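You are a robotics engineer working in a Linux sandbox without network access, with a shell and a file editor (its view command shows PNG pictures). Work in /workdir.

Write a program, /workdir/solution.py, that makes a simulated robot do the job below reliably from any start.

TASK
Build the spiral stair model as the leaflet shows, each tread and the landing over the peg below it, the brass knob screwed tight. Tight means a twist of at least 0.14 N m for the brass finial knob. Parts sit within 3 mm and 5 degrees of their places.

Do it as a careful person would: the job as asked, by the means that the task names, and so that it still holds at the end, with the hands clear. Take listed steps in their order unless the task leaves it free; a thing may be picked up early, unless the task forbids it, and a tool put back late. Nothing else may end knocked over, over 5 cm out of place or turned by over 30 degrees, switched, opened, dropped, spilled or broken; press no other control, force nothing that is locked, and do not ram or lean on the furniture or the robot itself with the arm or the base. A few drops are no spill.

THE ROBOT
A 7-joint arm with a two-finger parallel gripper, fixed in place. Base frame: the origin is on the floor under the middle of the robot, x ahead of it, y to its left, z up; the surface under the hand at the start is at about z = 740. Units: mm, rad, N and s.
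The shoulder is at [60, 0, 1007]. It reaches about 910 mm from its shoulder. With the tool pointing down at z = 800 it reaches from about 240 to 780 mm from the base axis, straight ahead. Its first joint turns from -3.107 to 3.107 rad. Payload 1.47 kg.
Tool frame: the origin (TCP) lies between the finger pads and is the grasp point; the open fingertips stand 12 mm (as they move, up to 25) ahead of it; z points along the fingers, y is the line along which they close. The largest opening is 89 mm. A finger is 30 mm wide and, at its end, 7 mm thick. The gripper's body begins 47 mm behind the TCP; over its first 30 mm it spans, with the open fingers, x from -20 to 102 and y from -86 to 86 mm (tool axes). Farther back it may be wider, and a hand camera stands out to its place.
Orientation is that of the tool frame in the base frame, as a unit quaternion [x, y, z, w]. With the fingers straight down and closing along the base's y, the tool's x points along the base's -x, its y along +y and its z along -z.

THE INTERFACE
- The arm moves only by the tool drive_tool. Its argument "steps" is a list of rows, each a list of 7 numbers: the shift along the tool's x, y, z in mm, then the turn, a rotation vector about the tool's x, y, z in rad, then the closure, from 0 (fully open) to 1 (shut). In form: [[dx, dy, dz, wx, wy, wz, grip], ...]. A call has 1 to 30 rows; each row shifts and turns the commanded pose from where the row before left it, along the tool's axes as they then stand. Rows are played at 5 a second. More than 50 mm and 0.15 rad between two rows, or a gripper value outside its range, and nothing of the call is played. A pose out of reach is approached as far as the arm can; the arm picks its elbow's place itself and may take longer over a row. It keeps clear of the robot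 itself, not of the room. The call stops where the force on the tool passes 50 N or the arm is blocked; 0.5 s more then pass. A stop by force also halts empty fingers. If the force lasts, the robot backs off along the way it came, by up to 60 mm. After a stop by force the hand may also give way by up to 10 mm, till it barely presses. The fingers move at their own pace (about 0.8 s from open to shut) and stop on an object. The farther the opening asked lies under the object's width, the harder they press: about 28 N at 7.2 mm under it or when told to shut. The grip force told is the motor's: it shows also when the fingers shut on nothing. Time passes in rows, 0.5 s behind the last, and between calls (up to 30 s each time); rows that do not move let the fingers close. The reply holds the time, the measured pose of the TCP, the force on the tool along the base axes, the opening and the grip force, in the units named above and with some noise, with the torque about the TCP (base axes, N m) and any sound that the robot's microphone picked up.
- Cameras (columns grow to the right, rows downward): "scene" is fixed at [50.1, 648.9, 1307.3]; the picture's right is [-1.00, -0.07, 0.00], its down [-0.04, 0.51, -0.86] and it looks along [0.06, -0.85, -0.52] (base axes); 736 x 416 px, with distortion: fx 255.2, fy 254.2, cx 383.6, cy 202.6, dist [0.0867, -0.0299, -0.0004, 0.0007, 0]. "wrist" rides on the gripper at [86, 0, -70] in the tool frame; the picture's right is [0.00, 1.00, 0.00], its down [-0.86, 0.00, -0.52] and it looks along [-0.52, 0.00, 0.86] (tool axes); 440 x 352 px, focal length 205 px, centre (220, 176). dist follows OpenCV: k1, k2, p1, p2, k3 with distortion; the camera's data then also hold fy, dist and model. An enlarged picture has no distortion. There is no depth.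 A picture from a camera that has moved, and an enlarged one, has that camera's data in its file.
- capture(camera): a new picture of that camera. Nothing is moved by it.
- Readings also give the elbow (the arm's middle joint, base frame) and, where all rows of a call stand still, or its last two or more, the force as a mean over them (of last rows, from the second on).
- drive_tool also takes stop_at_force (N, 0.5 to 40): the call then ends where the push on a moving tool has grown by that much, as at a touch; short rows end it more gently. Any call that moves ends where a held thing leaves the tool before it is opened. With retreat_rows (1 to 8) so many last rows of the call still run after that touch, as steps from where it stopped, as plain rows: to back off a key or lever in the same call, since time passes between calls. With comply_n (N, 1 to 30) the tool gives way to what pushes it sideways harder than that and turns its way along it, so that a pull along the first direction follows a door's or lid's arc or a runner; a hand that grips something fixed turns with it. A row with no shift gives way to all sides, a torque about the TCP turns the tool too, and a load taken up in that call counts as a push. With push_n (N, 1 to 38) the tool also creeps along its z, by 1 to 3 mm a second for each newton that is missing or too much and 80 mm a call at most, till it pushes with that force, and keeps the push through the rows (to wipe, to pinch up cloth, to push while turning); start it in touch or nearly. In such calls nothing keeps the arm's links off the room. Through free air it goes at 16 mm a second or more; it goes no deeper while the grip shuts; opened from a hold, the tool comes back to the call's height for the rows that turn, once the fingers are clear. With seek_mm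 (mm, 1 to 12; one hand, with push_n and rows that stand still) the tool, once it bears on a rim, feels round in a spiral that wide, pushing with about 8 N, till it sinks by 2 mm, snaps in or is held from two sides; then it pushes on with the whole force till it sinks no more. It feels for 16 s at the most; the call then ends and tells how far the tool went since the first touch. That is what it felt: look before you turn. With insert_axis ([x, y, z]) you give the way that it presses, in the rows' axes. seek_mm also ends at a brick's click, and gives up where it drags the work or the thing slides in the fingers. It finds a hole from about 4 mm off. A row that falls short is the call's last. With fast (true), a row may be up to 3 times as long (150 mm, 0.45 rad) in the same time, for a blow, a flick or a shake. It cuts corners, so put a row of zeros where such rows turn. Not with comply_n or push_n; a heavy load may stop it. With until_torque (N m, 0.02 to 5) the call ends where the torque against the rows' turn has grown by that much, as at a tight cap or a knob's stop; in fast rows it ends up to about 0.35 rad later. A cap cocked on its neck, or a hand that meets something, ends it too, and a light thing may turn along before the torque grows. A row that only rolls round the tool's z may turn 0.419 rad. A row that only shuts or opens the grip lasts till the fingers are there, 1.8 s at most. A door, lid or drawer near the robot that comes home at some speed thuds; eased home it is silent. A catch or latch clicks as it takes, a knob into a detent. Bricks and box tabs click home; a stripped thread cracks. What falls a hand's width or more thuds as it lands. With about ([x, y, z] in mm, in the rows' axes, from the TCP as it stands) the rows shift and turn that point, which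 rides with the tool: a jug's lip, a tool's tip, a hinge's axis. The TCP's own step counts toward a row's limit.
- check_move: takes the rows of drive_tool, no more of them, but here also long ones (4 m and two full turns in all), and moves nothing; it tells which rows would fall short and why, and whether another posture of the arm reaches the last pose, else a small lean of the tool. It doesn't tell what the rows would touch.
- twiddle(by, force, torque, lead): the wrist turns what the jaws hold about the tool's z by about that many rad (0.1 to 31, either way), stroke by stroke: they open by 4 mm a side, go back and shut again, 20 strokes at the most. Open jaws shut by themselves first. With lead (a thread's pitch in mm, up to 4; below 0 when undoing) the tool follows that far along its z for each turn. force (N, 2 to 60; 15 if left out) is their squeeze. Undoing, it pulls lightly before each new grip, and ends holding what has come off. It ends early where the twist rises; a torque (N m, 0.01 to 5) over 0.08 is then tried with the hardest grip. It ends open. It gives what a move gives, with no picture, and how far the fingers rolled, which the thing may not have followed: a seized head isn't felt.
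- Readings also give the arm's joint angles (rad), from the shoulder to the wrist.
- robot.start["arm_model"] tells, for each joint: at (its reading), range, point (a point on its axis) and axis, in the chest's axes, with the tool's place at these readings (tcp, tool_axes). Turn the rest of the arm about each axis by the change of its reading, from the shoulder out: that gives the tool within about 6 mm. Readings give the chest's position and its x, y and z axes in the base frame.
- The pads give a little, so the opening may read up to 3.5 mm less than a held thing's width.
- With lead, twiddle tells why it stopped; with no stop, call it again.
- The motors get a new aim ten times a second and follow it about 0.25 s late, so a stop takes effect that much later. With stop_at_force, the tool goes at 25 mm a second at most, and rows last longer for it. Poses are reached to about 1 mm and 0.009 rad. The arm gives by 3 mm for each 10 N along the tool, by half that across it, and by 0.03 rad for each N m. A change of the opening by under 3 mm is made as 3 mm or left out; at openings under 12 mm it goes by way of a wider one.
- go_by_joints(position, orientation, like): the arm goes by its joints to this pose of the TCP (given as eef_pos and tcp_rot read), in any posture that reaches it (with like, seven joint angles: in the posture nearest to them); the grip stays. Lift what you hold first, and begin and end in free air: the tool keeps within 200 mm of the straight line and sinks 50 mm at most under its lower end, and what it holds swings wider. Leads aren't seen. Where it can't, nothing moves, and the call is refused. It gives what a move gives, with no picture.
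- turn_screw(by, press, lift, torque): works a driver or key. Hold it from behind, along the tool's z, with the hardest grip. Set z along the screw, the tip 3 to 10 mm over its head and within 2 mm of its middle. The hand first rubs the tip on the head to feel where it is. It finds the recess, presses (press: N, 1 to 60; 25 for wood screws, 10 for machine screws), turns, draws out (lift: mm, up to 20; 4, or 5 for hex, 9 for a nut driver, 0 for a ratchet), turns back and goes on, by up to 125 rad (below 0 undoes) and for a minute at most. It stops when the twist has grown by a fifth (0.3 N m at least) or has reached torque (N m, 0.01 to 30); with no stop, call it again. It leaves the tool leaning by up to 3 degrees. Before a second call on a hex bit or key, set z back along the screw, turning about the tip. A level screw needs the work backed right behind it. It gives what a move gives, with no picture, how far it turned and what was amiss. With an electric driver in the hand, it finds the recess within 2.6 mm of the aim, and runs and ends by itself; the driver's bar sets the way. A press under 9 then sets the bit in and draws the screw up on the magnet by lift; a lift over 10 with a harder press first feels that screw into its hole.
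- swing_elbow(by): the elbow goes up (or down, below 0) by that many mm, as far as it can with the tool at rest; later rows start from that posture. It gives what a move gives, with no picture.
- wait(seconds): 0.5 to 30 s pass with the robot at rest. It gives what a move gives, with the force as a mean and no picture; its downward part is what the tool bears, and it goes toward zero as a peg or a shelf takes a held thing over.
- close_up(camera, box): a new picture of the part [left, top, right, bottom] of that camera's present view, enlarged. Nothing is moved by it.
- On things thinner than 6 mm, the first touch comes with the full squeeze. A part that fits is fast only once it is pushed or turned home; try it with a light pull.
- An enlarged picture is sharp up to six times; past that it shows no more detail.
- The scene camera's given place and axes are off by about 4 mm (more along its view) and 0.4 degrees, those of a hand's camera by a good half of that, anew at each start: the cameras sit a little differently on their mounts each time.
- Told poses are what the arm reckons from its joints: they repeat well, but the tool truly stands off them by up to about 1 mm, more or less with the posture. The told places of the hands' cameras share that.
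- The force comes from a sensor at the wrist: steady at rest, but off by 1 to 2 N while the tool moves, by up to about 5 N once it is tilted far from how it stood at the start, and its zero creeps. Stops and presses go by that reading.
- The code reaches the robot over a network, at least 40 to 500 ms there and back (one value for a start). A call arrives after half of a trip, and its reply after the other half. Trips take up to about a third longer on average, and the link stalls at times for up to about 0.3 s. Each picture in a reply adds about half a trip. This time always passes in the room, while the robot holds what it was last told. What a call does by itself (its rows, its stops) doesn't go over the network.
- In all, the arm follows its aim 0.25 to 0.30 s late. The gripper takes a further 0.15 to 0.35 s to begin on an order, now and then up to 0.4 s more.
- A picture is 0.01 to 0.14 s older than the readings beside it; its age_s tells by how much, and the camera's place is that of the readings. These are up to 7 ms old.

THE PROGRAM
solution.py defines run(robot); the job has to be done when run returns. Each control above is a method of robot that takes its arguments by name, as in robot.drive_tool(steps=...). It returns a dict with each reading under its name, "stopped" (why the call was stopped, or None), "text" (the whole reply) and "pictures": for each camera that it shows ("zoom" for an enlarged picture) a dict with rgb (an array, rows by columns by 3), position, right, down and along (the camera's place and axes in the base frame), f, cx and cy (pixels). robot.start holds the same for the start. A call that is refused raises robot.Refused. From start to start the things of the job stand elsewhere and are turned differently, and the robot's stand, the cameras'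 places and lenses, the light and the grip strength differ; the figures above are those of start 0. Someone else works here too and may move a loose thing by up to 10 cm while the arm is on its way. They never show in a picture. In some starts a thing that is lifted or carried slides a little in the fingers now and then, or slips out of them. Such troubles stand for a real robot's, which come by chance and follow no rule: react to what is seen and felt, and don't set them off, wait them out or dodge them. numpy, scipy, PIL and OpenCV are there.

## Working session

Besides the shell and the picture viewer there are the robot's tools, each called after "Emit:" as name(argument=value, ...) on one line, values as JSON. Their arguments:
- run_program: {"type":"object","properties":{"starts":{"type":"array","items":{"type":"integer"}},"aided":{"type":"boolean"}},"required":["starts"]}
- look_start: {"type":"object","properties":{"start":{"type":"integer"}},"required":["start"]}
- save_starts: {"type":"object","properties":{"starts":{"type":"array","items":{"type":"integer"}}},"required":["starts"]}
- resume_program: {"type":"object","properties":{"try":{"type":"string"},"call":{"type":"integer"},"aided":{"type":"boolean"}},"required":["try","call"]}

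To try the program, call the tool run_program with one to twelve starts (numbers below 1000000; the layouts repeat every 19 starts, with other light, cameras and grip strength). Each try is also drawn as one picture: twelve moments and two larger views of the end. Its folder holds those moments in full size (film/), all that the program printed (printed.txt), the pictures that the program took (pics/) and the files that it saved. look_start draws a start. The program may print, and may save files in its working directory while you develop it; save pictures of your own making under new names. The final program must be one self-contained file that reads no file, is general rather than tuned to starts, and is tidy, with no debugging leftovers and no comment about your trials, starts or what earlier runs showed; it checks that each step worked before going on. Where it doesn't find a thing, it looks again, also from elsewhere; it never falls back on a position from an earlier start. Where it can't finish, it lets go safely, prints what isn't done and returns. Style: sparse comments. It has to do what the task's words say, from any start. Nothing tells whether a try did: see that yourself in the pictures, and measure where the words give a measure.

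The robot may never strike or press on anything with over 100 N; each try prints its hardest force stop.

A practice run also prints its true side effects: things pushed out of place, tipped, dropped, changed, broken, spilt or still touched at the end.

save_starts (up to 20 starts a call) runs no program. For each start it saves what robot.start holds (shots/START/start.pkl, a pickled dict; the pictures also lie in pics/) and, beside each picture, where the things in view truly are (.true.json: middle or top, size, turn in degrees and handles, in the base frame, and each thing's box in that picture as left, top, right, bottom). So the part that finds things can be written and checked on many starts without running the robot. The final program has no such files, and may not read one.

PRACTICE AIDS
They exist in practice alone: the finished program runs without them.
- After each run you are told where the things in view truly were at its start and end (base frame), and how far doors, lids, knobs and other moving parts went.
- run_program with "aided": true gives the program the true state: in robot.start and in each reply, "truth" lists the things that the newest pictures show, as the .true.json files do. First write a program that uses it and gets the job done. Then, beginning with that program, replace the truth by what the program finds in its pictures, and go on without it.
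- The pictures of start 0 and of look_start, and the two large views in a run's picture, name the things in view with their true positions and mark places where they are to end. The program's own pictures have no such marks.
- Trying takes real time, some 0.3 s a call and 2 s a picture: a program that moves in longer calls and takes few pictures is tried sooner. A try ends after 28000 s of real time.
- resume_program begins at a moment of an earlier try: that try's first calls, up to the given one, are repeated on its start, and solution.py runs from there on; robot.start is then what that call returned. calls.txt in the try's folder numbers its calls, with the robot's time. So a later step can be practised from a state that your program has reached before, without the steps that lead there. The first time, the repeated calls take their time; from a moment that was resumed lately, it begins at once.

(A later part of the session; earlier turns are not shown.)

```bash
cd /workdir; cat dev/src/60_job.py
```

```text
# ---- The job

GENTLE = 3.2
PROBES = sorted(((x + 0.6 * (row % 2), 1.1 * row, 0) for x in np.arange(-4.8, 4.3, 1.2) for row in range(-2, 3)),
                key=lambda probe: np.hypot(probe[0], 2 * probe[1]))[:25]
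KNOB_PROBES = at_height(np.vstack([[0, 0], ring(1.5, 6), ring(3, 12)]), 0)


class Fit:
    """How a part is led on the post: its swivel at the top, and its offset and yaw against its seat."""

    def __init__(self, swivel, yaw=0.0):
        self.swivel, self.offset, self.yaw = swivel, np.zeros(3), yaw


class Builder:
    def __init__(self, robot):
        pictures = robot.start['pictures']
        self.robot, self.arm, self.scene = robot, Arm(robot), Scene(np.array(pictures['scene']['position']))
        self.tint, self.mount = table_tint(pictures['wrist']), np.zeros(8)
        self.bias, self.peg, self.fit = np.zeros(3), None, None
        self.dropped, self.examined = False, []

    def space(self):
        return Space(self.scene.obstacles(), self.arm.width, self.arm.held)

    def go(self, q):
        way = self.space().route(self.arm.q, q)
        try:
            arrived = way is not None and all(self.arm.swing(posture) for posture in way)
        except self.robot.Refused:
            arrived = False
        self.check_hold()
        if not arrived:
            Space.dead_ends.append(q)
            raise Trouble('the arm found no free way')

    def go_to(self, T):
        q = self.space().posture([T], 16)
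        if q is not None:
            self.go(q)
        return q is not None

    # Looking

    def look(self, at=None):
        """A view from the hand, enlarged round the given points."""
        if at is None:
            pic = self.robot.capture(camera='wrist')['pictures']['wrist']
        else:
            whole = self.robot.start['pictures']['wrist']
            size = np.array(whole['rgb'].shape[1::-1], float)
            c = apply(inv(self.arm.pose @ CAMERA @ twist(self.mount[:6])), at)
            uv = size / 2 + whole['f'] * c[:, :2] / c[:, 2:]
            half = size / 2 * np.clip(((np.ptp(uv, axis=0) + 24) / size).max(), 0.2, 1)
            centre = np.clip((uv.min(0) + uv.max(0)) / 2, half, size - half)
            pic = self.robot.close_up(camera='wrist', box=[*map(float, (*centre - half, *centre + half))])['pictures']['zoom']
        view, hand = View(pic, self.mount, self.tint), (*finger_boxes(self.arm.width), HAND_BOXES[0] - [0, 0, 3, 0, 0, 2, 0])
        return view.without(apply(view.tool, box_corners(b + [0, 0, 0, 1, 1, 1, 0])) for b in hand)

    def update(self, view, grid):
        """Brings the list of loose parts into line with a view. After a drop, a part that looks upright may not be."""
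        scene, held = self.scene, self.arm.held
        view = view.without(scene.bodies() + ([apply(view.tool, held.hull)] if held else []))
        scene.loose = [part for part in scene.loose if not is_gone(view, part)]
        view = view.without(part.hull for part in scene.loose if not part.upright)
        for new, quality in find_parts(view, grid):
            same = [old for old in scene.loose if old.upright and cKDTree(old.points[:, :2]).query(new.middle[:2])[0] < 9]
            clear = view.sees(new.points).mean() > 0.85 and not (new.kind.round and any(not old.kind.round for old in same))
            if scene.on_open_table(new.middle, 5) and (clear or all(support(view, old) < quality - 0.15 for old in same)):
                new.sure = (not self.dropped or (quality > 0.8 and not new.kind.round)
                            or any(old.sure and old.away_from(new) < 12 for old in same))
                scene.loose = [old for old in scene.loose if old not in same] + [new]

    def look_round(self, place):
        self.update(self.look(), Grid(place[0] + np.array([-190, 190]), place[1] + np.array([-190, 190])))

    def look_from_all_sides(self, place, radius, height):
        views = []
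        for q in self.scene.viewpoints(place):
            try:
                self.go(q)
            except Trouble:
                continue
            self.arm.grip(OPEN)
            views.append(self.look(place + cylinder(radius, -height / 2, height / 2)))
        return views

    def examine(self, kind, place):
        """Looks for a part that lies near a place in any attitude."""
        scene, place = self.scene, np.append(place[:2], max(place[2], TABLE + 20))
        views = self.look_from_all_sides(place, kind.half[0] + 33, 40)
        scene.loose = [part for part in scene.loose if part.sure or np.linalg.norm((part.middle - place)[:2]) > 1]
        known = scene.bodies(kind) + [part.hull for part in scene.loose if part.kind is kind and part.sure]
        pose = find_anyhow([view.without(known) for view in views], kind, place, scene.obstacles()) if views else None
        self.examined.append(place)
        if pose is not None:
            found = Part(kind, settled(kind, pose))
            scene.loose = [part for part in scene.loose if part.sure or np.linalg.norm(part.middle - found.middle) > 25] + [found]

    def clear_doubts(self):
        while any(not part.sure for part in self.scene.loose):
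            part = next(part for part in self.scene.loose if not part.sure)
            self.examine(part.kind, part.middle)

    def find_stray(self, views, kind, on_stair):
        """Examines the largest patches of a lacking part's colour that no known thing explains, and then the stair."""
        scene = self.scene
        known = scene.bodies(kind) + [part.hull for part in scene.loose]
        patches = [patch for view in views for patch in find_patches(view.without(known), scene.grid, kind) if scene.on_open_table(patch[0], 4)]
        places = [place for place, _ in sorted(patches, key=lambda patch: -patch[1])]
        places += [apply(scene.seat(k), (45, 0, 25)) for k in range(min(scene.built, 13) - 1, -1, -3) if on_stair]
        for _ in range(min(len(places), 3)):
            if kind in scene.lacking():
                self.examine(kind, min(places, key=lambda place: sum(np.linalg.norm(place - old) < 35 for old in self.examined)))

    def survey(self, shift):
        """Views of the whole table; a shift changes the viewpoints. The first survey also measures the base."""
        scene, views = self.scene, []
        bearings = np.radians(np.array([-44, -10, 24, 58]) + (0, 12, -12)[shift % 3])
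        for bearing in bearings[::1 if self.arm.q[0] < 0.1 else -1]:
            direction = np.array([np.cos(bearing), np.sin(bearing), 0])
            if any(self.go_to(hand_at(SHOULDER + radius * direction + [0, 0, 75], bearing, -0.6))
                   for radius in np.array([500, 430, 360]) + (0, 90, -50)[shift % 3]):
                views.append(self.look())
        if scene.base is None:
            scene.base = find_base(views, scene.grid)
            if scene.base is None:
                raise Trouble('the base is not in sight')
            scene.set_open_table(find_open_table(views, scene.grid))
            scene.base = fit_base(views, scene.base, np.full(8, 1e-5), (8, 5, 3))[0]
            self.calibrate()
            for view in views:
                view.set_mount(self.mount)
        return views

    def search(self, setbacks):
        """Looks for the parts that are lacking, first under the hand, then from more and more viewpoints."""
        scene = self.scene
        for n in range(scene.base is None, 4):
            if scene.lacking():
                views = self.survey(setbacks + n - 1) if n else [self.look()]
                for view in views:
                    self.update(view, scene.grid)
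                self.clear_doubts()
                for kind in scene.lacking():
                    self.find_stray(views, kind, n > 1)

    def calibrate(self):
        """Measures the base and the camera's mount from poses like those in which parts go onto the post."""
        scene, views = self.scene, []
        for yaw, along, lean in ((-140, 68, 8), (-95, 20, -25), (-50, 68, 8), (0, 0, 0), (60, 68, 8), (100, 20, -25), (140, 68, 8)):
            over_post = flat(*apply(scene.base, (0, 0, POST_HEIGHT + 30)), np.radians(yaw))
            if self.go_to(over_post @ grasp(TREAD, along, 0, np.radians(lean))):
                views.append(self.look(apply(scene.base, POST_TIP)))
                views.append(self.look(apply(scene.base, at_height(ring(BASE_RADIUS, 12), 0))))
        scene.base, self.mount, quality = fit_base(views, scene.base, [3, 3, 4] + [0.005] * 5, (7, 5, 3, 2, 1.2, 0.7))
        if quality < 0.5:
            scene.base = None
            raise Trouble('the base could not be measured')

    # Handling loose parts

    def approach(self, part, G, opening, q):
        """Looks at a part again from posture q above it and goes down to grasp G. Gives the part as last seen."""
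        arm, scene, name = self.arm, self.scene, part.kind.name
        arm.grip(max(opening, 30))
        self.go(q)
        self.look_round(part.middle)
        part = next((other for other in scene.loose if other.away_from(part) < 12), None)
        if part is None:
            raise Trouble(f'the {name} is no longer where it was')
        way = down_to(part.pose @ G, HOVER)
        if not Space(scene.obstacles(), opening).passable(arm.q, way):
            raise Trouble(f'the way down to the {name} is not free')
        arm.grip(opening)
        part.sure = False
        if not arm.drive(way, stop_at_force=6) and arm.pose[2, 3] > way[-1][2, 3] + 2.5:
            arm.line(way[0])
            raise Trouble(f'the fingers met something on their way to the {name}')
        return part

    def take(self, part, G, opening, q):
        arm, kind = self.arm, part.kind
        part = self.approach(part, G, opening, q)
        off = inv(part.pose @ G) @ true_tool(arm.pose, self.mount)
        held = Part(kind, inv(G @ twist([off[0, 3], 0, off[2, 3], 0, rotvec(off)[1], 0])) @ turn('z', yaw_of(G) * kind.round))
        arm.grip(0)
        if abs(arm.width - held.width + 1) > 3:
            self.let_go(opening)
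            raise Trouble(f'the fingers did not close on the {kind.name}')
        arm.held = held
        self.scene.loose.remove(part)

    def pick(self, part, plan):
        self.take(part, *plan)
        self.arm.line(down_to(self.arm.aim, HOVER)[0])
        self.check_hold()

    def check_hold(self):
        arm = self.arm
        if arm.held and arm.width < arm.held.width - 5:
            name, arm.held, self.dropped = arm.held.kind.name, None, True
            raise Trouble(f'the {name} slipped out of the fingers')

    def measure_hold(self, prior=HELD):
        """Finds the held part in the fingers; gives how far it is from where it was thought to be."""
        arm, before = self.arm, self.arm.held
        view = self.look(apply(arm.pose, before.points))
        pose, quality = find_held(view, before, prior)
        if quality < 0.6 and prior is not HELD:
            pose, quality = max((pose, quality + 0.1), find_held(view, before, HELD), key=lambda fit: fit[1])
        if quality < 0.4:
            arm.rest()
            self.check_hold()
            raise Trouble(f'the {before.kind.name} has moved in the fingers')
        arm.held = Part(before.kind, pose)
        return arm.held.away_from(before)

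    def let_go(self, opening, way=None):
        self.arm.held = None
        self.arm.grip(opening)
        self.arm.drive(way or down_to(self.arm.aim, HOVER)[-2::-1])

    def park(self):
        """Puts the held part down at a free place within easy reach, as nearly upright as the grasp allows."""
        arm, scene, held = self.arm, self.scene, self.arm.held
        for _ in range(4):
            plan = scene.parking(Part(held.kind, arm.pose @ held.pose), inv(held.pose))
            if plan is None:
                break
            parked, T, q = plan
            self.go(q)
            self.look_round(parked.middle)
            if cKDTree(scene.obstacles()[:, :3]).query(parked.points)[0].min() > 14:
                if arm.line(raised(T, 12), stop_at_force=6):
                    arm.line(raised(T, -min(over_table(T, held.width) - 0.5, 6)), 1.5, stop_at_force=3)
                self.check_hold()
                parked.sure = parked.sure and arm.pose[2, 3] < T[2, 3] + 3
                self.let_go(held.width + RELEASE)
                scene.loose.append(parked)
                return parked
        raise Trouble(f'there is no free place for the {held.kind.name}')

    def drag(self, part, urgent):
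        """Slides a part over the table, under the fingertips or ahead of them; False if that cannot be done."""
        arm, scene = self.arm, self.scene
        plan = scene.drag_plan(part, urgent)
        if plan is None:
            return False
        shift, press, way_down = plan
        part = self.approach(part, *way_down)
        if press:
            if arm.line(raised(arm.aim, -9 if part.upright else -13), 1, stop_at_force=3) and part.upright:
                self.let_go(0)
                raise Trouble(f'the fingertips did not find the {part.kind.name}')
            arm.line(raised(arm.aim, -1.2))
        start = arm.pose
        arm.line(shifted(arm.aim, shift), 5, stop_at_force=10)
        scene.loose[scene.loose.index(part)] = part.shifted((arm.pose - start)[:3, 3] * [1, 1, 0])
        self.let_go(arm.opening)
        arm.grip(max(arm.opening, 30))
        self.look_round(part.middle + shift / 2)
        return True

    def move_aside(self, part, urgent):
        """Moves a part to a better place or, if it has tumbled, a step nearer to upright; False if that cannot be done."""
        plan = self.scene.pick_plan(part, moving_grasps(part.kind)) if part.upright else self.scene.righting_plan(part)
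        if plan is None:
            return self.drag(part, urgent)
        self.pick(part, plan)
        self.park()
        return True

    # Building

    def tool_for(self, pose):
        """The pose to ask of the tool for the held part to be at the given pose."""
        return true_tool(pose @ inv(self.arm.held.pose), -self.mount)

    def held_pose(self):
        return true_tool(self.arm.pose, self.mount) @ self.arm.held.pose

    def height_over(self, k):
        return (self.held_pose() - self.scene.seat(k))[2, 3]

    def carry_to_post(self, k):
        """Brings the held part over the post; gives its swivel there, or None if its hold will not do."""
        for _ in range(4):
            self.measure_hold()
            plan = self.scene.fitting_plan(k, inv(self.arm.held.pose))
            if plan is None:
                return None
            self.go(plan[1])
            if self.measure_hold() < 3:
                return plan[0]
        return None

    def tool_at(self, fit, height, jog=0):
        return self.tool_for(self.scene.on_post(self.scene.built, height, fit.swivel) @ flat(*(fit.offset + jog), fit.yaw))

    def slide(self, fit, height, step, force=None):
        """Moves the held part along the post to a height over its seat; False if it was stopped."""
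        arm = self.arm
< truncated lines 307-309 >
...m.drive(poses, **({'stop_at_force': force} if force else {}))
        self.check_hold()
        return arrived

    def off_centre(self, k):
        return -apply(inv(self.held_pose()), self.scene.seat(k)[:3, 3] + [0, 0, self.height_over(k)]) * [1, 1, 0]

    def load(self):
        """The force on the held part, along its axes."""
        return (self.arm.force - self.arm.zero) @ self.held_pose()[:3, :3]

    def thread(self, k, fit):
        """Feels the held part onto the tip of the post; False if its hole is not found."""
        arm, top = self.arm, self.scene.tip_height(k)
        for probe in PROBES:
            fit.offset = self.bias * (not ORDER[k].round) + probe
            for _ in range(3):
                self.slide(fit, top + 3, 10)
                arm.settle()
                through = self.slide(fit, top - 5.5, 0.7, GENTLE)
                print('    probe', fit.offset, through, round(self.height_over(k) - top, 2), 'at', self.off_centre(k), 'F', self.load())
                if self.height_over(k) < top - 3.3:
                    return True
                self.slide(fit, self.height_over(k) - 0.8, 1)
                arm.rest()
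                push = self.load() * [1, 1, 0]
                print('      pressed', round(self.height_over(k) - top, 2), self.load())
                self.slide(fit, top + 3, 10)
                if np.linalg.norm(push) < 1:
                    break
                fit.offset = fit.offset + 0.9 * unit(push)
            if not ORDER[k].round:
                self.measure_hold(PIVOTED)
        return False

    def centre(self, k, fit):
        """Feels for the walls of the hole round the post, and goes midway between them."""
        arm, height = self.arm, self.scene.tip_height(k) - 5.5
        for axis in np.eye(3)[:2]:
            start, walls = fit.offset, []
            for side in (axis, -axis):
                for reach in np.arange(0.9, 4.6, 0.9):
                    fit.offset = start + reach * side
                    self.slide(fit, height, 10)
                    if self.load() @ side < -1.6:
                        break
                else:
                    return False
                walls.append(self.off_centre(k) @ axis)
            fit.offset = start + (np.mean(walls) - start @ axis) * axis
            print('    walls', np.array(walls))
        self.slide(fit, height, 10)
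        self.bias += (fit.offset - self.bias) / 2
        return True

    def pass_shoulder(self, k, fit):
        """Below its thread the post widens by a step; where the rim of the hole catches, it is rubbed round."""
        top = self.scene.tip_height(k)
        for radius in (0.7, 0.8, 0.9, 0.6, 1.0, 0.8, 1.1, 0.9):
            through = self.slide(fit, top - 15, 0.7, GENTLE)
            height, off = self.height_over(k), self.off_centre(k) - fit.offset
            print('    shoulder', through, round(height - top, 2), off, self.load())
            if height < top - 13:
                return True
            if not ORDER[k].round:
                self.measure_hold(PIVOTED)
            circle = apply(turn('z', np.arctan2(-off[1], -off[0])), at_height(ring(radius, 8), 0))
            self.arm.drive([self.tool_at(fit, self.height_over(k) - 0.8, jog) for jog in (*circle, circle[0], 0)])
            print('      rubbed', round(self.height_over(k) - top, 2), self.load())
        return False

    def lower(self, k, fit):
        """Takes the held part down the post to just over the peg, giving way to sideways loads."""
        arm = self.arm
        for _ in range(14):
            arrived = self.slide(fit, max(self.height_over(k) - 70, 10), 4, 6)
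            arm.rest()
            load = self.load()
            sideways = np.linalg.norm(load[:2])
            print('    load', round(self.height_over(k)), load)
            if (load[2] > 1.5 or not arrived) and not ORDER[k].round:
                self.measure_hold(PIVOTED)
            if sideways > 1.3:
                fit.offset = fit.offset + unit(load * [1, 1, 0]) * min(0.3 + sideways / 7, 1)
            elif self.height_over(k) < 13:
                break
        return self.height_over(k) < 13

    def engage(self, k, fit):
        """Gets the small hole over the peg, which leans as its tread sags, and turns both treads to their places."""
        socket = np.append(SOCKET, 0)
        peg = socket if self.peg is None else self.peg @ self.scene.seat(k)[:3, :3]
        middle, yaw = fit.offset, angle_about(socket, peg, np.array([0, 0, 1]))
        outward = np.clip(np.linalg.norm(peg) - np.linalg.norm(socket), -0.6, 0.8)
        for turned, out in ((0, 0), (0, 0.6), (1.4, 0.3), (-1.4, 0.3), (0, -0.7), (2.8, 0.3), (-2.8, 0.3), (1.4, -0.6), (-1.4, -0.6),
                            (4.2, 0), (-4.2, 0)):
            fit.yaw, fit.offset = yaw + np.radians(turned), middle + (outward + out) * unit(peg)
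            self.slide(fit, 9, 5)
            self.slide(fit, 1.5, 0.7, 5)
            print('    peg', round(np.degrees(fit.yaw), 1), round(outward + out, 1), round(self.height_over(k), 2), self.arm.stopped is not None, self.load())
            if self.height_over(k) < 3:
                fit.yaw, fit.offset = -np.clip(fit.yaw, -0.025, 0.025), middle
                self.slide(fit, 1.5, 1)
                print('    back', self.load())
                fit.yaw = -0.008
                return True
            self.slide(fit, 9, 5)
            self.measure_hold(PIVOTED)
        return False

    def set_down(self, k, fit):
        self.slide(fit, -2.5, 0.7, 3.5)
        print('    seat', round(self.height_over(k), 2), self.arm.stopped is not None, self.load())
        return self.height_over(k) < 3.5

    def seat_held(self, k, fit):
        """Takes the held part from anywhere on the post to its seat."""
        kind = ORDER[k]
        if not (self.lower(k, fit) and (kind.round or self.engage(k, fit)) and self.set_down(k, fit)):
            raise Trouble(f'the {kind.name} did not go down onto its seat')
        self.let_go(kind.width + 8, [self.tool_at(fit, h) for h in range(10, 61, 10)])

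    def start_thread(self, k, fit):
        """Sets the knob on the tip of the post and turns it till it holds against a light pull."""
        top = self.scene.tip_height(k)
        for probe in KNOB_PROBES:
            self.slide(fit, top + 4, 10)
            fit.offset, fit.yaw = probe, 0
            self.slide(fit, top + 4, 10)
            self.arm.settle()
            if self.slide(fit, top - 6, 0.7, GENTLE):
                continue
            touch, poses = self.height_over(k), []
            for fit.yaw in np.linspace(0, -FIRST_TURN, 22):
                poses.append(self.tool_at(fit, touch - 0.8 + fit.yaw * THREAD_PITCH / (2 * np.pi)))
            self.arm.drive(poses, stop_at_force=20)
            print('    knob', probe, round(touch - top, 2), round(self.height_over(k) - top, 2), self.load(), self.arm.stopped)
            height = self.height_over(k)
            self.slide(fit, height + 2.5, 1)
            self.arm.rest()
            print('    pull', round(self.height_over(k) - top, 2), self.load())
            if self.height_over(k) < height + 1:
                self.slide(fit, self.height_over(k), 1)
                return True
        return False

    def tighten(self, k):
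        """Screws the knob down, stroke by stroke, with the tool on the axis of the post."""
        arm = self.arm
        arm.held = None
        arm.grip(KNOB.width + 14)
        axis = flat(*self.scene.base[:2, 3], arm.pose[2, 3], yaw_of(arm.pose)) @ turn('x', np.pi)
        arm.line(true_tool(axis, -self.mount))
        for _ in range(5):
            arm.read(self.robot.twiddle(by=20, lead=THREAD_PITCH, torque=1.5 * TIGHT))
            arm.aim, arm.opening = arm.pose, arm.width
            if arm.stopped:
                break
        tight = arm.stopped is not None and 'torque' in arm.stopped
        self.let_go(KNOB.width + 14)
        if not tight:
            raise Trouble('the knob did not come tight')

    def confirm(self, k):
        kind, seat = ORDER[k], self.scene.seat(k)
        pose, quality = fit_on_post([self.look(apply(seat, kind.points))], kind, seat)
        print('    seen', (inv(seat) @ pose)[:3, 3], np.degrees(rotvec(inv(seat) @ pose)), round(quality, 2))
        if quality < 0.55 or not is_seated(kind, pose, seat):
            raise Trouble(f'the {kind.name} is not seen on its seat')
        self.note_seated(k, pose)

    def note_seated(self, k, pose):
        self.peg = pose[:3, :3] @ [*PEG, ORDER[k].height / 2 + PEG_HEIGHT] * [1, 1, 0]
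        self.scene.built, self.fit = k + 1, None

    def fit_on(self, k):
        kind, swivel = ORDER[k], self.carry_to_post(k)
        if swivel is None:
            raise Trouble(f'the {kind.name} cannot go onto the post as it is held')
        fit = self.fit = Fit(swivel)
        if not (self.start_thread(k, fit) if kind is KNOB else self.thread(k, fit) and self.centre(k, fit) and self.pass_shoulder(k, fit)):
            raise Trouble(f'the {kind.name} did not go onto the post')
        if kind is KNOB:
            self.tighten(k)
        else:
            self.seat_held(k, fit)
        self.confirm(k)

    def withdraw(self, k, fit):
        """Takes the held part back up off the post, giving way to sideways loads."""
        for _ in range(12):
            if self.slide(fit, self.scene.tip_height(k) + OVER_POST, 4, 6):
                return
            self.arm.rest()
            fit.offset = fit.offset + 0.5 * unit(self.load() * [1, 1, 0])
            if not ORDER[k].round:
                self.measure_hold(PIVOTED)
        raise Trouble(f'the {ORDER[k].name} is stuck on the post')

    def review(self, k):
        """Looks at the stack after trouble there. A part left on the post is finished or taken off again."""
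        arm, scene, kind = self.arm, self.scene, ORDER[k]
        seat, top = scene.seat(k), scene.tip_height(k)
        arm.grip(kind.width + 12)
        if np.linalg.norm((arm.pose - seat)[:2, 3]) < 85 and arm.pose[2, 3] < seat[2, 3] + top + 50:
            arm.line(raised(arm.aim, seat[2, 3] + top + 50 - arm.pose[2, 3]), stop_at_force=6)
        views = self.look_from_all_sides(seat[:3, 3] + top / 2 * Z, 20 if kind.round else 85, top + 30)
        pose = find_on_post(views, kind, seat, top + 4) if views else None
        if pose is None:
            self.fit, self.dropped = None, self.dropped or kind in scene.lacking()
            if views and 0 < k <= ORDER.index(LANDING):
                below, quality = fit_on_post(views, TREAD, scene.seat(k - 1))
                if quality > 0.5:
                    self.note_seated(k - 1, below)
        elif kind is not KNOB and is_seated(kind, pose, seat):
            self.note_seated(k, pose)
        else:
            self.regrip(k, Part(kind, pose))

    def regrip(self, k, part):
        scene, seat = self.scene, self.scene.seat(k)
        part = Part(part.kind, raised(seat, (part.pose - seat)[2, 3]) if part.kind.round else part.pose)
        scene.loose.append(part)
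        try:
            plan = scene.pick_plan(part, fitting_grasps(part.kind, (4, 0, 10, -8, -16)))
            if plan is None:
                raise Trouble(f'the {part.kind.name} on the post cannot be reached')
            self.take(part, *plan)
        finally:
            scene.loose = [other for other in scene.loose if other is not part]
        self.fit = Fit(0, yaw_of(inv(seat) @ self.held_pose()))
        if part.kind is KNOB:
            self.tighten(k)
            self.confirm(k)

    def fit_next(self, setbacks):
        """Fits the next part, or first frees one that has tumbled, is in the way or is about to be out of reach."""
        scene, k = self.scene, self.scene.built
        parts = sorted(scene.loose, key=lambda part: (part.upright, scene.from_post(part)))
        wanted = [part for part in parts if part.kind is ORDER[k] and part.upright]
        grasps = [G for G in fitting_grasps(ORDER[k]) if ORDER[k].round or scene.fitting_plan(k, G)]
        plans = ((part, scene.pick_plan(part, grasps)) for part in np.roll(wanted, -(setbacks // 2)))
        choice, plan = next((option for option in plans if option[1]), (None, None))
        awkward = [part for part in parts if part is not choice
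                   and not (part.upright and scene.pick_plan(part, fitting_grasps(part.kind), k + 1))]
        awkward += [part for part in scene.crowding(k) if part is not choice and part not in awkward]
        awkward += [part for part in wanted if grasps and choice is None and part not in awkward]
        in_the_way = [other for part in awkward for other in parts
                      if other not in awkward and np.linalg.norm(other.middle - part.middle) < 115 + 15 * setbacks]
        if any(self.move_aside(part, choice is None) for part in awkward + in_the_way):
            return
        if choice is None:
            raise Trouble(f'no {ORDER[k].name} can be reached')
        self.pick(choice, plan)
        self.fit_on(k)

    def step(self, setbacks):
        arm, scene = self.arm, self.scene
        k = scene.built
        if arm.held:
            if self.fit and self.height_over(k) < scene.tip_height(k) + 10 and np.linalg.norm(self.off_centre(k)) < 20:
                self.withdraw(k, self.fit)
            self.park().sure = False
        elif self.fit:
            self.review(k)
        else:
            self.clear_doubts()
            if setbacks or not any(part.kind is ORDER[k] for part in scene.loose):
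                self.search(setbacks)
            if not any(part.kind is ORDER[k] for part in scene.loose):
                raise Trouble(f'no {ORDER[k].name} is in sight')
            self.fit_next(setbacks)

    def build(self):
        """Goes on till the model is complete, or too many steps in a row have brought it no further."""
        scene, setbacks, steps = self.scene, 0, 0
        while scene.built < len(ORDER) and setbacks < 12 and steps < 35:
            built = scene.built
            try:
                self.step(setbacks)
            except (Trouble, self.robot.Refused) as trouble:
                print(f'Setback: {trouble}.')
                setbacks += 1
            steps += 1
            if scene.built > built:
                setbacks, steps, Space.dead_ends = 0, 0, []

    def give_up(self):
        """Leaves a held part on the post or on the table, and takes the hand clear."""
        arm = self.arm
        if arm.held:
            arm.line(raised(arm.aim, TABLE - 5 - apply(arm.pose, arm.held.points)[:, 2].min()), 4, stop_at_force=4)
            self.let_go(arm.width + 12)
        arm.line(raised(arm.aim, 40), stop_at_force=6)


def run(robot):
    builder = Builder(robot)
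    builder.build()
    missing = [kind.name for kind in ORDER[builder.scene.built:]]
    if missing:
        builder.give_up()
    print(f'Not done, still to be fitted: {", ".join(missing)}.' if missing else 'The stair is built and its knob is tight.')
```

```bash
cd /workdir; cat dev/src/00_head.py dev/src/15_frames.py dev/src/20_parts.py dev/src/25_body.py dev/src/50_arm.py; sed -n 303,312p dev/src/60_job.py
```

```text
"""Builds the spiral stair model: twelve treads, the landing, the sleeve and the knob."""
import copy
import itertools

import cv2
import numpy as np
from scipy.ndimage import gaussian_filter
from scipy.sparse.csgraph import dijkstra
from scipy.spatial import cKDTree
from scipy.spatial.transform import Rotation


class Trouble(Exception):
    """A step did not work out."""




X, Y, Z = np.eye(3)


def frame(p=(0, 0, 0), R=np.eye(3)):
    T = np.eye(4)
    T[:3, :3], T[:3, 3] = R, p
    return T


def turn(axis, angle):
    return frame(R=Rotation.from_euler(axis, angle).as_matrix())


def flat(x, y, z, yaw):
    return frame((x, y, z)) @ turn('z', yaw)


def onto(a, b):
    """The least turn that takes direction a to b."""
    return frame(R=Rotation.align_vectors([b], [a])[0].as_matrix())


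def twist(v):
    return frame(v[:3], Rotation.from_rotvec(v[3:]).as_matrix())


def apply(T, P):
    return np.asarray(P, float) @ T[:3, :3].T + T[:3, 3]


def inv(T):
    return frame(-T[:3, :3].T @ T[:3, 3], T[:3, :3].T)


def shifted(T, by):
    return frame(by) @ T


def yaw_of(T):
    return np.arctan2(T[1, 0], T[0, 0])


def tilt_of(T):
    return np.arccos(np.clip(T[2, 2], -1, 1))


def wrap(a):
    return (a + np.pi) % (2 * np.pi) - np.pi


def rotvec(T):
    return Rotation.from_matrix(T[:3, :3]).as_rotvec()


def hand_at(p, yaw, lean=0.0):
    """Tool pose with the camera on the side of yaw, and the wrist leaning to that side."""
    return flat(*p, yaw) @ turn('y', lean) @ turn('x', np.pi)


# ---- The kit (mm). A part's frame lies at the bottom of its post hole, with x along the part.

TABLE = 740.0
BASE_RADIUS, BASE_HEIGHT = 78.0, 14.0
POST_RADIUS, POST_HEIGHT = 4.0, 233.0
HOLE_RADIUS, PEG_HEIGHT = 4.5, 7.0
STEP_ANGLE = np.radians(24)
PEG = 34 * np.array([np.cos(STEP_ANGLE / 2), np.sin(STEP_ANGLE / 2)])
SOCKET = PEG * [1, -1]
THREAD_PITCH, TIGHT = 1.25, 0.14
MARK = np.array([[16.0, -14], [74, -14], [74, 14], [16, 14]])
STRIP = np.array([[42, -11.5], [77, -11.5], [77, -8.5], [42, -8.5]])


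def ring(radius, n):
    a = np.arange(n) * 2 * np.pi / n
    return radius * np.stack([np.cos(a), np.sin(a)], 1)


def at_height(xy, z):
    return np.column_stack([xy, np.full(len(xy), float(z))])


def cylinder(radius, low, high):
    return np.vstack([at_height(ring(radius, 24), z) for z in (low, high)])


def polygon_edges(corners, z, dark_outside=True, spacing=2.0):
    """Edge samples as rows of point, tangent and the direction to the darker side."""
    rows = []
    for a, b in zip(corners, np.roll(corners, -1, 0)):
        n = max(1, round(np.linalg.norm(b - a) / spacing))
        t = unit(b - a)
        d = np.array([t[1], -t[0]]) * (1 if dark_outside else -1)
        rows += [[*(a + (b - a) * (k + 0.5) / n), z, *t, 0, *d, 0] for k in range(n)]
    return np.array(rows)


def circle_edges(centre, radius, z, dark_outside=True, n=20):
    out = at_height(ring(1, n), 0)
    return np.hstack([[*centre, z] + radius * out, np.cross([0, 0, 1], out), out if dark_outside else -out])


def outline_edges(view, T, vertices, dark_outside):
    """Edge samples along the silhouette of a convex body."""
    uv = view.project(apply(T, vertices)).astype(np.float32)
    hull = vertices[cv2.convexHull(uv, returnPoints=False)[:, 0]]
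    rows = []
    for a, b in zip(hull, np.roll(hull, -1, 0)):
        n = max(1, round(np.linalg.norm(b - a) / 1.5))
        rows += [[*(a + (b - a) * (k + 0.5) / n), *unit(b - a)] for k in range(n)]
    rows = np.array(rows)
    out = unit(rows[:, :3] - vertices.mean(0))
    return np.hstack([rows, out if dark_outside else -out])


def points_within(outline, spacing):
    grid = itertools.product(*(np.arange(low + spacing / 2, high, spacing) for low, high in zip(outline.min(0), outline.max(0))))
    return np.array([p for p in grid if cv2.pointPolygonTest(outline.astype(np.float32), p, False) > 0])


class Kind:
    def __init__(self, name, outline, height, colour, width):
        self.name, self.outline, self.height, self.colour, self.width = name, outline, height, colour, width
        self.vertices = np.vstack([at_height(outline, 0), at_height(outline, height)])
        rim = polygon_edges(outline, 0, spacing=5)[:, :2]
        face = np.vstack([outline, rim, points_within(outline, 9)])
        self.points = np.vstack([at_height(face, height), at_height(rim[::2], height / 2), at_height(face, 0)])
        self.middle = (self.vertices.min(0) + self.vertices.max(0)) / 2
        self.half = np.ptp(self.vertices, axis=0) / 2
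        self.grip_height = 8.0 if height > 25 else 2.2

    def width_along(self, closing):
        return self.height if abs(closing[2]) > 0.7 else self.width

    def bearing(self, closing):
        """Points on the middle plane between the faces that the pads can press when they close along that axis."""
        return at_height(points_within(self.outline, 2), self.height / 2) if abs(closing[2]) > 0.7 else self.flank()

    def face_seen(self, eye):
        """The height of the flat face that an eye in the part's frame looks onto, or None."""
        rise = unit(eye - self.middle)[2]
        return None if abs(rise) < 0.25 else self.height * (rise > 0)


class Slab(Kind):
    round = False

    def __init__(self, name, outline, colour, width, pegged):
        super().__init__(name, outline, 15.0, colour, width)
        self.rim, self.foot = polygon_edges(outline, 15), polygon_edges(outline, 0)
        self.marks = {z: np.vstack([circle_edges((0, 0), HOLE_RADIUS, z, False), circle_edges(SOCKET, 3.1, z, False, 16)])
                      for z in (0, 15)}
        if pegged:
            self.marks[15] = np.vstack([self.marks[15], polygon_edges(STRIP, 15, False, 1.5)])
            self.points = np.vstack([self.points, at_height(PEG + ring(2.5, 4), 15 + PEG_HEIGHT)])

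    def edges(self, view, T):
        if is_upright(T):
            return [(np.vstack([self.rim, self.marks[15]]), view.red)]
        eye = apply(inv(T), view.eye)
        facing, face = dot(self.foot[:, 6:], eye - self.foot[:, :3]) > 25, self.face_seen(eye)
        sides = np.vstack([self.rim[facing | (eye[2] > 15)], self.foot[facing | (eye[2] < 0)]])
        return [(sides, view.level)] + ([] if face is None else [(self.marks[face], view.red)])

    def flank(self):
        return np.array(list(itertools.product(np.arange(self.outline[2, 0] + 1, 80, 2), [self.middle[1]], np.arange(1.5, 15, 2))))

    def closings(self, up):
        return [Y, -Y, Z, -Z]

    def stances(self, closing):
        """Ways to stand, as the regrasps then still needed, the axis that points up and the degrees it may be off."""
        return [(0, Z, 40), (1, -X, 0), (2, -Z, 0), (2, Y, 0), (2, -Y, 0)]


class Round(Kind):
    round = True

    def flank(self):
        return np.arange(0.5, 27.5 if self.height > 25 else 15, 0.5)[:, None] * Z

    def closings(self, up):
        return at_height(ring(1, 12), 0) if abs(up[2]) > 0.97 else [unit(np.cross(Z, up)), unit(np.cross(up, Z)), Z, -Z]

    def stances(self, closing):
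        across = ring(1, 8) if abs(closing[2]) > 0.7 else [(closing[1], -closing[0]), (-closing[1], closing[0])]
        return [(0, Z, 20), *((1, up, 10 * (abs(closing[2]) < 0.7)) for up in unit(at_height(across, 0))), (2, -Z, 0)]


class Sleeve(Round):
    def edges(self, view, T):
        eye = apply(inv(T), view.eye)
        edges, face = [(outline_edges(view, T, self.vertices, False), view.green)], self.face_seen(eye)
        if face is not None:
            rim = circle_edges((0, 0), 10, face, n=32)
            edges.append((np.vstack([circle_edges((0, 0), HOLE_RADIUS, face, False), rim[rim[:, 6:] @ eye > 30]]), 2 * view.red))
        return edges


class Knob(Round):
    def edges(self, view, T):
        body = np.vstack([at_height(self.outline, 0), at_height(self.outline, 15), at_height(ring(11.4, 12), 19), [0, 0, 21]])
        edges = [(outline_edges(view, T, body, True), view.gold if T[2, 3] < TABLE + 45 else view.level)]
        if self.face_seen(apply(inv(T), view.eye)) == 0:
            edges.append((circle_edges((0, 0), HOLE_RADIUS, 0, False), 2 * view.red))
        return edges


POST_TIP = np.vstack([at_height(ring(radius, 24), POST_HEIGHT - down) for radius, down in ((3, 0), (4, 1.5), (4, 12))])
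NOSE = ring(14, 16)[4:13]
TREAD = Slab('tread', np.vstack([[80, -14], [80, 14], NOSE]), 'wood', 28, True)
LANDING = Slab('landing', np.vstack([[80, -14], [80, 40], [22, 40], NOSE[1:]]), 'white', 54, False)
SLEEVE = Sleeve('sleeve', ring(10, 32), 28.0, 'black', 20)
KNOB = Knob('knob', ring(13.46, 12), 21.0, 'brass', 26)
ORDER = [TREAD] * 12 + [LANDING, SLEEVE, KNOB]
# The overhanging stack rolls forward round the post as it grows and is clamped, so each part is set back by that much.
SET_BACK = np.radians(np.interp(range(len(ORDER)), (1, 4, 7.5, 12), (0, 1.9, 3.4, 1.7)))


def is_upright(T):
    return tilt_of(T) < 1e-3 and abs(T[2, 3] - TABLE) < 0.05


def settled(kind, T):
    """The pose T, made exact if it is about upright on the table."""
    if kind is SLEEVE and T[2, 2] < 0:
        T = T @ frame((0, 0, kind.height)) @ turn('x', np.pi)
    middle = apply(T, kind.middle)
    if tilt_of(T) > (0.2 if kind.round else 0.05) or abs(middle[2] - kind.middle[2] - TABLE) > 3.5:
        return T
    return flat(*middle[:2], TABLE, 0 if kind.round else yaw_of(T)) @ frame(-kind.middle * [1, 1, 0])


class Part:
    def __init__(self, kind, pose, sure=True):
        self.kind, self.pose, self.sure, self.upright = kind, pose, sure, is_upright(pose)
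        self.middle, self.points = apply(pose, kind.middle), apply(pose, kind.points)
        self.hull = self.middle + 1.1 * (self.points - self.middle)

    @property
    def width(self):
        """The width between the pads, for a part whose pose is given in the tool's frame."""
        return self.kind.width_along(self.pose[1, :3])

    def shifted(self, by):
        return Part(self.kind, shifted(self.pose, by), sure=self.upright)

    def away_from(self, other):
        return np.linalg.norm(self.points - other.points, axis=1).max() if self.kind is other.kind else np.inf


# ---- The robot's shape, as rounded boxes: rows of centre, half size and rounding.

OPEN = 89.0
CAMERA = frame((85.75, 0, -70.95), np.array([[0, 1, 0], [-0.8558, 0, -0.5173], [-0.5173, 0, 0.8558]]).T)


def fingertip(opening):
    """How far the fingertips stand ahead of the TCP."""
    return np.sqrt(50 ** 2 - (opening / 2 - 11) ** 2) - 24.8


def box(x, y, z):
    spans = np.array([x, y, z], float)
    return [*spans.mean(1), *np.abs(spans[:, 1] - spans[:, 0]) / 2, 0]


def balls(a, b, n):
    return [[*s[:3], 0, 0, 0, s[3]] for s in np.linspace(a, b, n)]


def finger_boxes(opening):
    y, t = opening / 2, fingertip(opening)
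    side = [((-15, 15), (y, y + 7), (t - 15, t)), ((-16, 16), (y, y + 14), (t - 45, t - 15)),
            ((-14, 14), (y, y + 22), (t - 55, t - 32)), ((-12, 12), (y + 5, y + 37), (t - 75, t - 47)),
            ((-10, 10), (y + 10, min(y + 52, 87)), (t - 100, t - 62))]
    return np.array([box(xs, s * np.array(ys), zs) for xs, ys, zs in side for s in (1, -1)])


HAND_BOXES = np.array([box((-27, 29), (-52, 52), (-85, -45)), box((-36, 37), (-50, 50), (-150, -85)),
                       box((-30, 30), (-58, 58), (-176, -150)), box((-58, -25), (-20, 20), (-120, -79)),
                       box((72, 113), (-17, 17), (-102, -55)), box((35, 85), (-7, 7), (-126, -85))])
FOREARM_BOXES = np.array(balls((0, -25, 0, 42), (0, -58, 0, 44), 2) + balls((0, -66, -35, 40), (0, -68, -100, 38), 3)
                         + balls((0, -55, -135, 40), (0, -10, -185, 44), 3) + balls((0, 0, -215, 46), (0, 0, -340, 55), 5)
                         + balls((0, -22, -40, 37), (0, -8, -150, 38), 5))
WRIST_BOXES = np.array(balls((0, 5, 0, 42), (-76, 0, 0, 45), 4) + balls((-76, 0, 25, 42), (-76, 0, 85, 39), 4)
                       + [[-40, 0, 28, 0, 0, 0, 36]])


def hand_boxes(opening):
    return np.vstack([HAND_BOXES, finger_boxes(opening)])


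def box_corners(b):
    return b[:3] + b[3:6] * np.array(list(itertools.product((-1, 1), repeat=3)))


def gap(origins, axes, boxes, obstacles, far=30.0):
    """Distance, at each pose, from the boxes to the table and the obstacles (rows of point and radius)."""
    up = axes[:, 2]
    bottoms = origins[:, 2:] + up @ boxes[:, :3].T - np.abs(up) @ boxes[:, 3:6].T - boxes[:, 6]
    least = np.minimum(bottoms.min(1) - TABLE, far)
    size = boxes[:, 3:6] + boxes[:, 6:] + far + 20
    low, high = (boxes[:, :3] - size).min(0), (boxes[:, :3] + size).max(0)
    centres, extents = origins + axes @ ((low + high) / 2), np.abs(axes) @ ((high - low) / 2)
    near = obstacles[((obstacles[:, :3] > (centres - extents).min(0)) & (obstacles[:, :3] < (centres + extents).max(0))).all(1)]
    local = (near[:, :3] - origins[:, None]) @ axes
    pose, point = np.nonzero(((local > low) & (local < high)).all(-1))
    out = np.abs(local[pose, point].astype(np.float32)[:, None] - boxes[:, :3].astype(np.float32)) - boxes[:, 3:6].astype(np.float32)
    distance = np.sqrt(dot(np.maximum(out, 0), out)) + np.minimum(out.max(-1), 0) - boxes[:, 6]
    np.minimum.at(least, pose, distance.min(1) - near[point, 3])
    return least


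# ---- Moving


class Arm:
    def __init__(self, robot):
        self.robot = robot
        self.read(robot.start)
        self.aim, self.zero, self.opening, self.held = self.pose, self.force, OPEN, None

    def read(self, reply):
        self.q, self.force, self.width = np.array(reply['joint angles']), np.array(reply['wrist_force']), reply['width']
        self.pose = frame(reply['eef_pos'], Rotation.from_quat(reply['tcp_rot']).as_matrix())
        self.stopped = reply['stopped']
        return reply

    def drive(self, poses, **options):
        """Takes the tool through the poses; False if it was stopped on the way."""
        poses = [T for a, b in zip([self.aim, *poses], poses) for T in straight(a, b, 45, 0.12)]
        for first in range(0, len(poses), 30):
            way, rows = [self.aim], []
            for T in poses[first:first + 30]:
                move = inv(way[-1]) @ T
                row = np.append(move[:3, 3].round(1), rotvec(move).round(3))  # the robot takes no finer steps
                way.append(way[-1] @ twist(row))
                rows.append([*row.tolist(), float(np.clip(1 - self.opening / OPEN, 0, 1))])
            self.read(self.robot.drive_tool(steps=rows, **options))
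            if self.stopped:
                fine = [T for a, b in zip(way, way[1:]) for T in straight(a, b, 0.2, 0.005)]
                on_way = min(fine, key=lambda T: np.linalg.norm((T - self.pose)[:3] * [50, 50, 50, 1]))
                self.aim = self.pose if 'measured' in self.stopped else on_way
                return False
            self.aim = way[-1]
        return True

    def line(self, T, step=20, **options):
        return self.drive(straight(self.aim, T, step), **options)

    def grip(self, opening):
        if opening != self.opening:
            self.opening = opening
            self.drive([self.aim])

    def rest(self):
        self.read(self.robot.wait(seconds=0.5))

    def settle(self):
        """Rests unloaded: notes the force's zero, and corrects the aim for what stops have made of it."""
        self.rest()
        self.zero, self.aim = self.force, frame((0.6 * self.aim + 0.4 * self.pose)[:3, 3], self.pose[:3, :3])

    def swing(self, q, splits=3):
        """Goes to a posture by the joints, in halves if the whole move is refused; False if it was stopped."""
        T = tool_pose(q)
        try:
            self.read(self.robot.go_by_joints(position=T[:3, 3].tolist(), like=q.tolist(),
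                                              orientation=Rotation.from_matrix(T[:3, :3]).as_quat().tolist()))
        except self.robot.Refused:
            if not splits:
                raise
            return self.swing((self.q + q) / 2, splits - 1) and self.swing(q, splits - 1)
        self.aim = self.pose if self.stopped else T
        return not self.stopped

    def slide(self, fit, height, step, force=None):
        """Moves the held part along the post to a height over its seat; False if it was stopped."""
        arm = self.arm
        now = (arm.aim @ arm.held.pose - self.scene.seat(self.scene.built))[2, 3]
        poses = [self.tool_at(fit, h) for h in np.linspace(now, height, int(abs(now - height) / step) + 2)[1:]]
        arrived = arm.drive(poses, **({'stop_at_force': force} if force else {}))
        self.check_hold()
        return arrived
```

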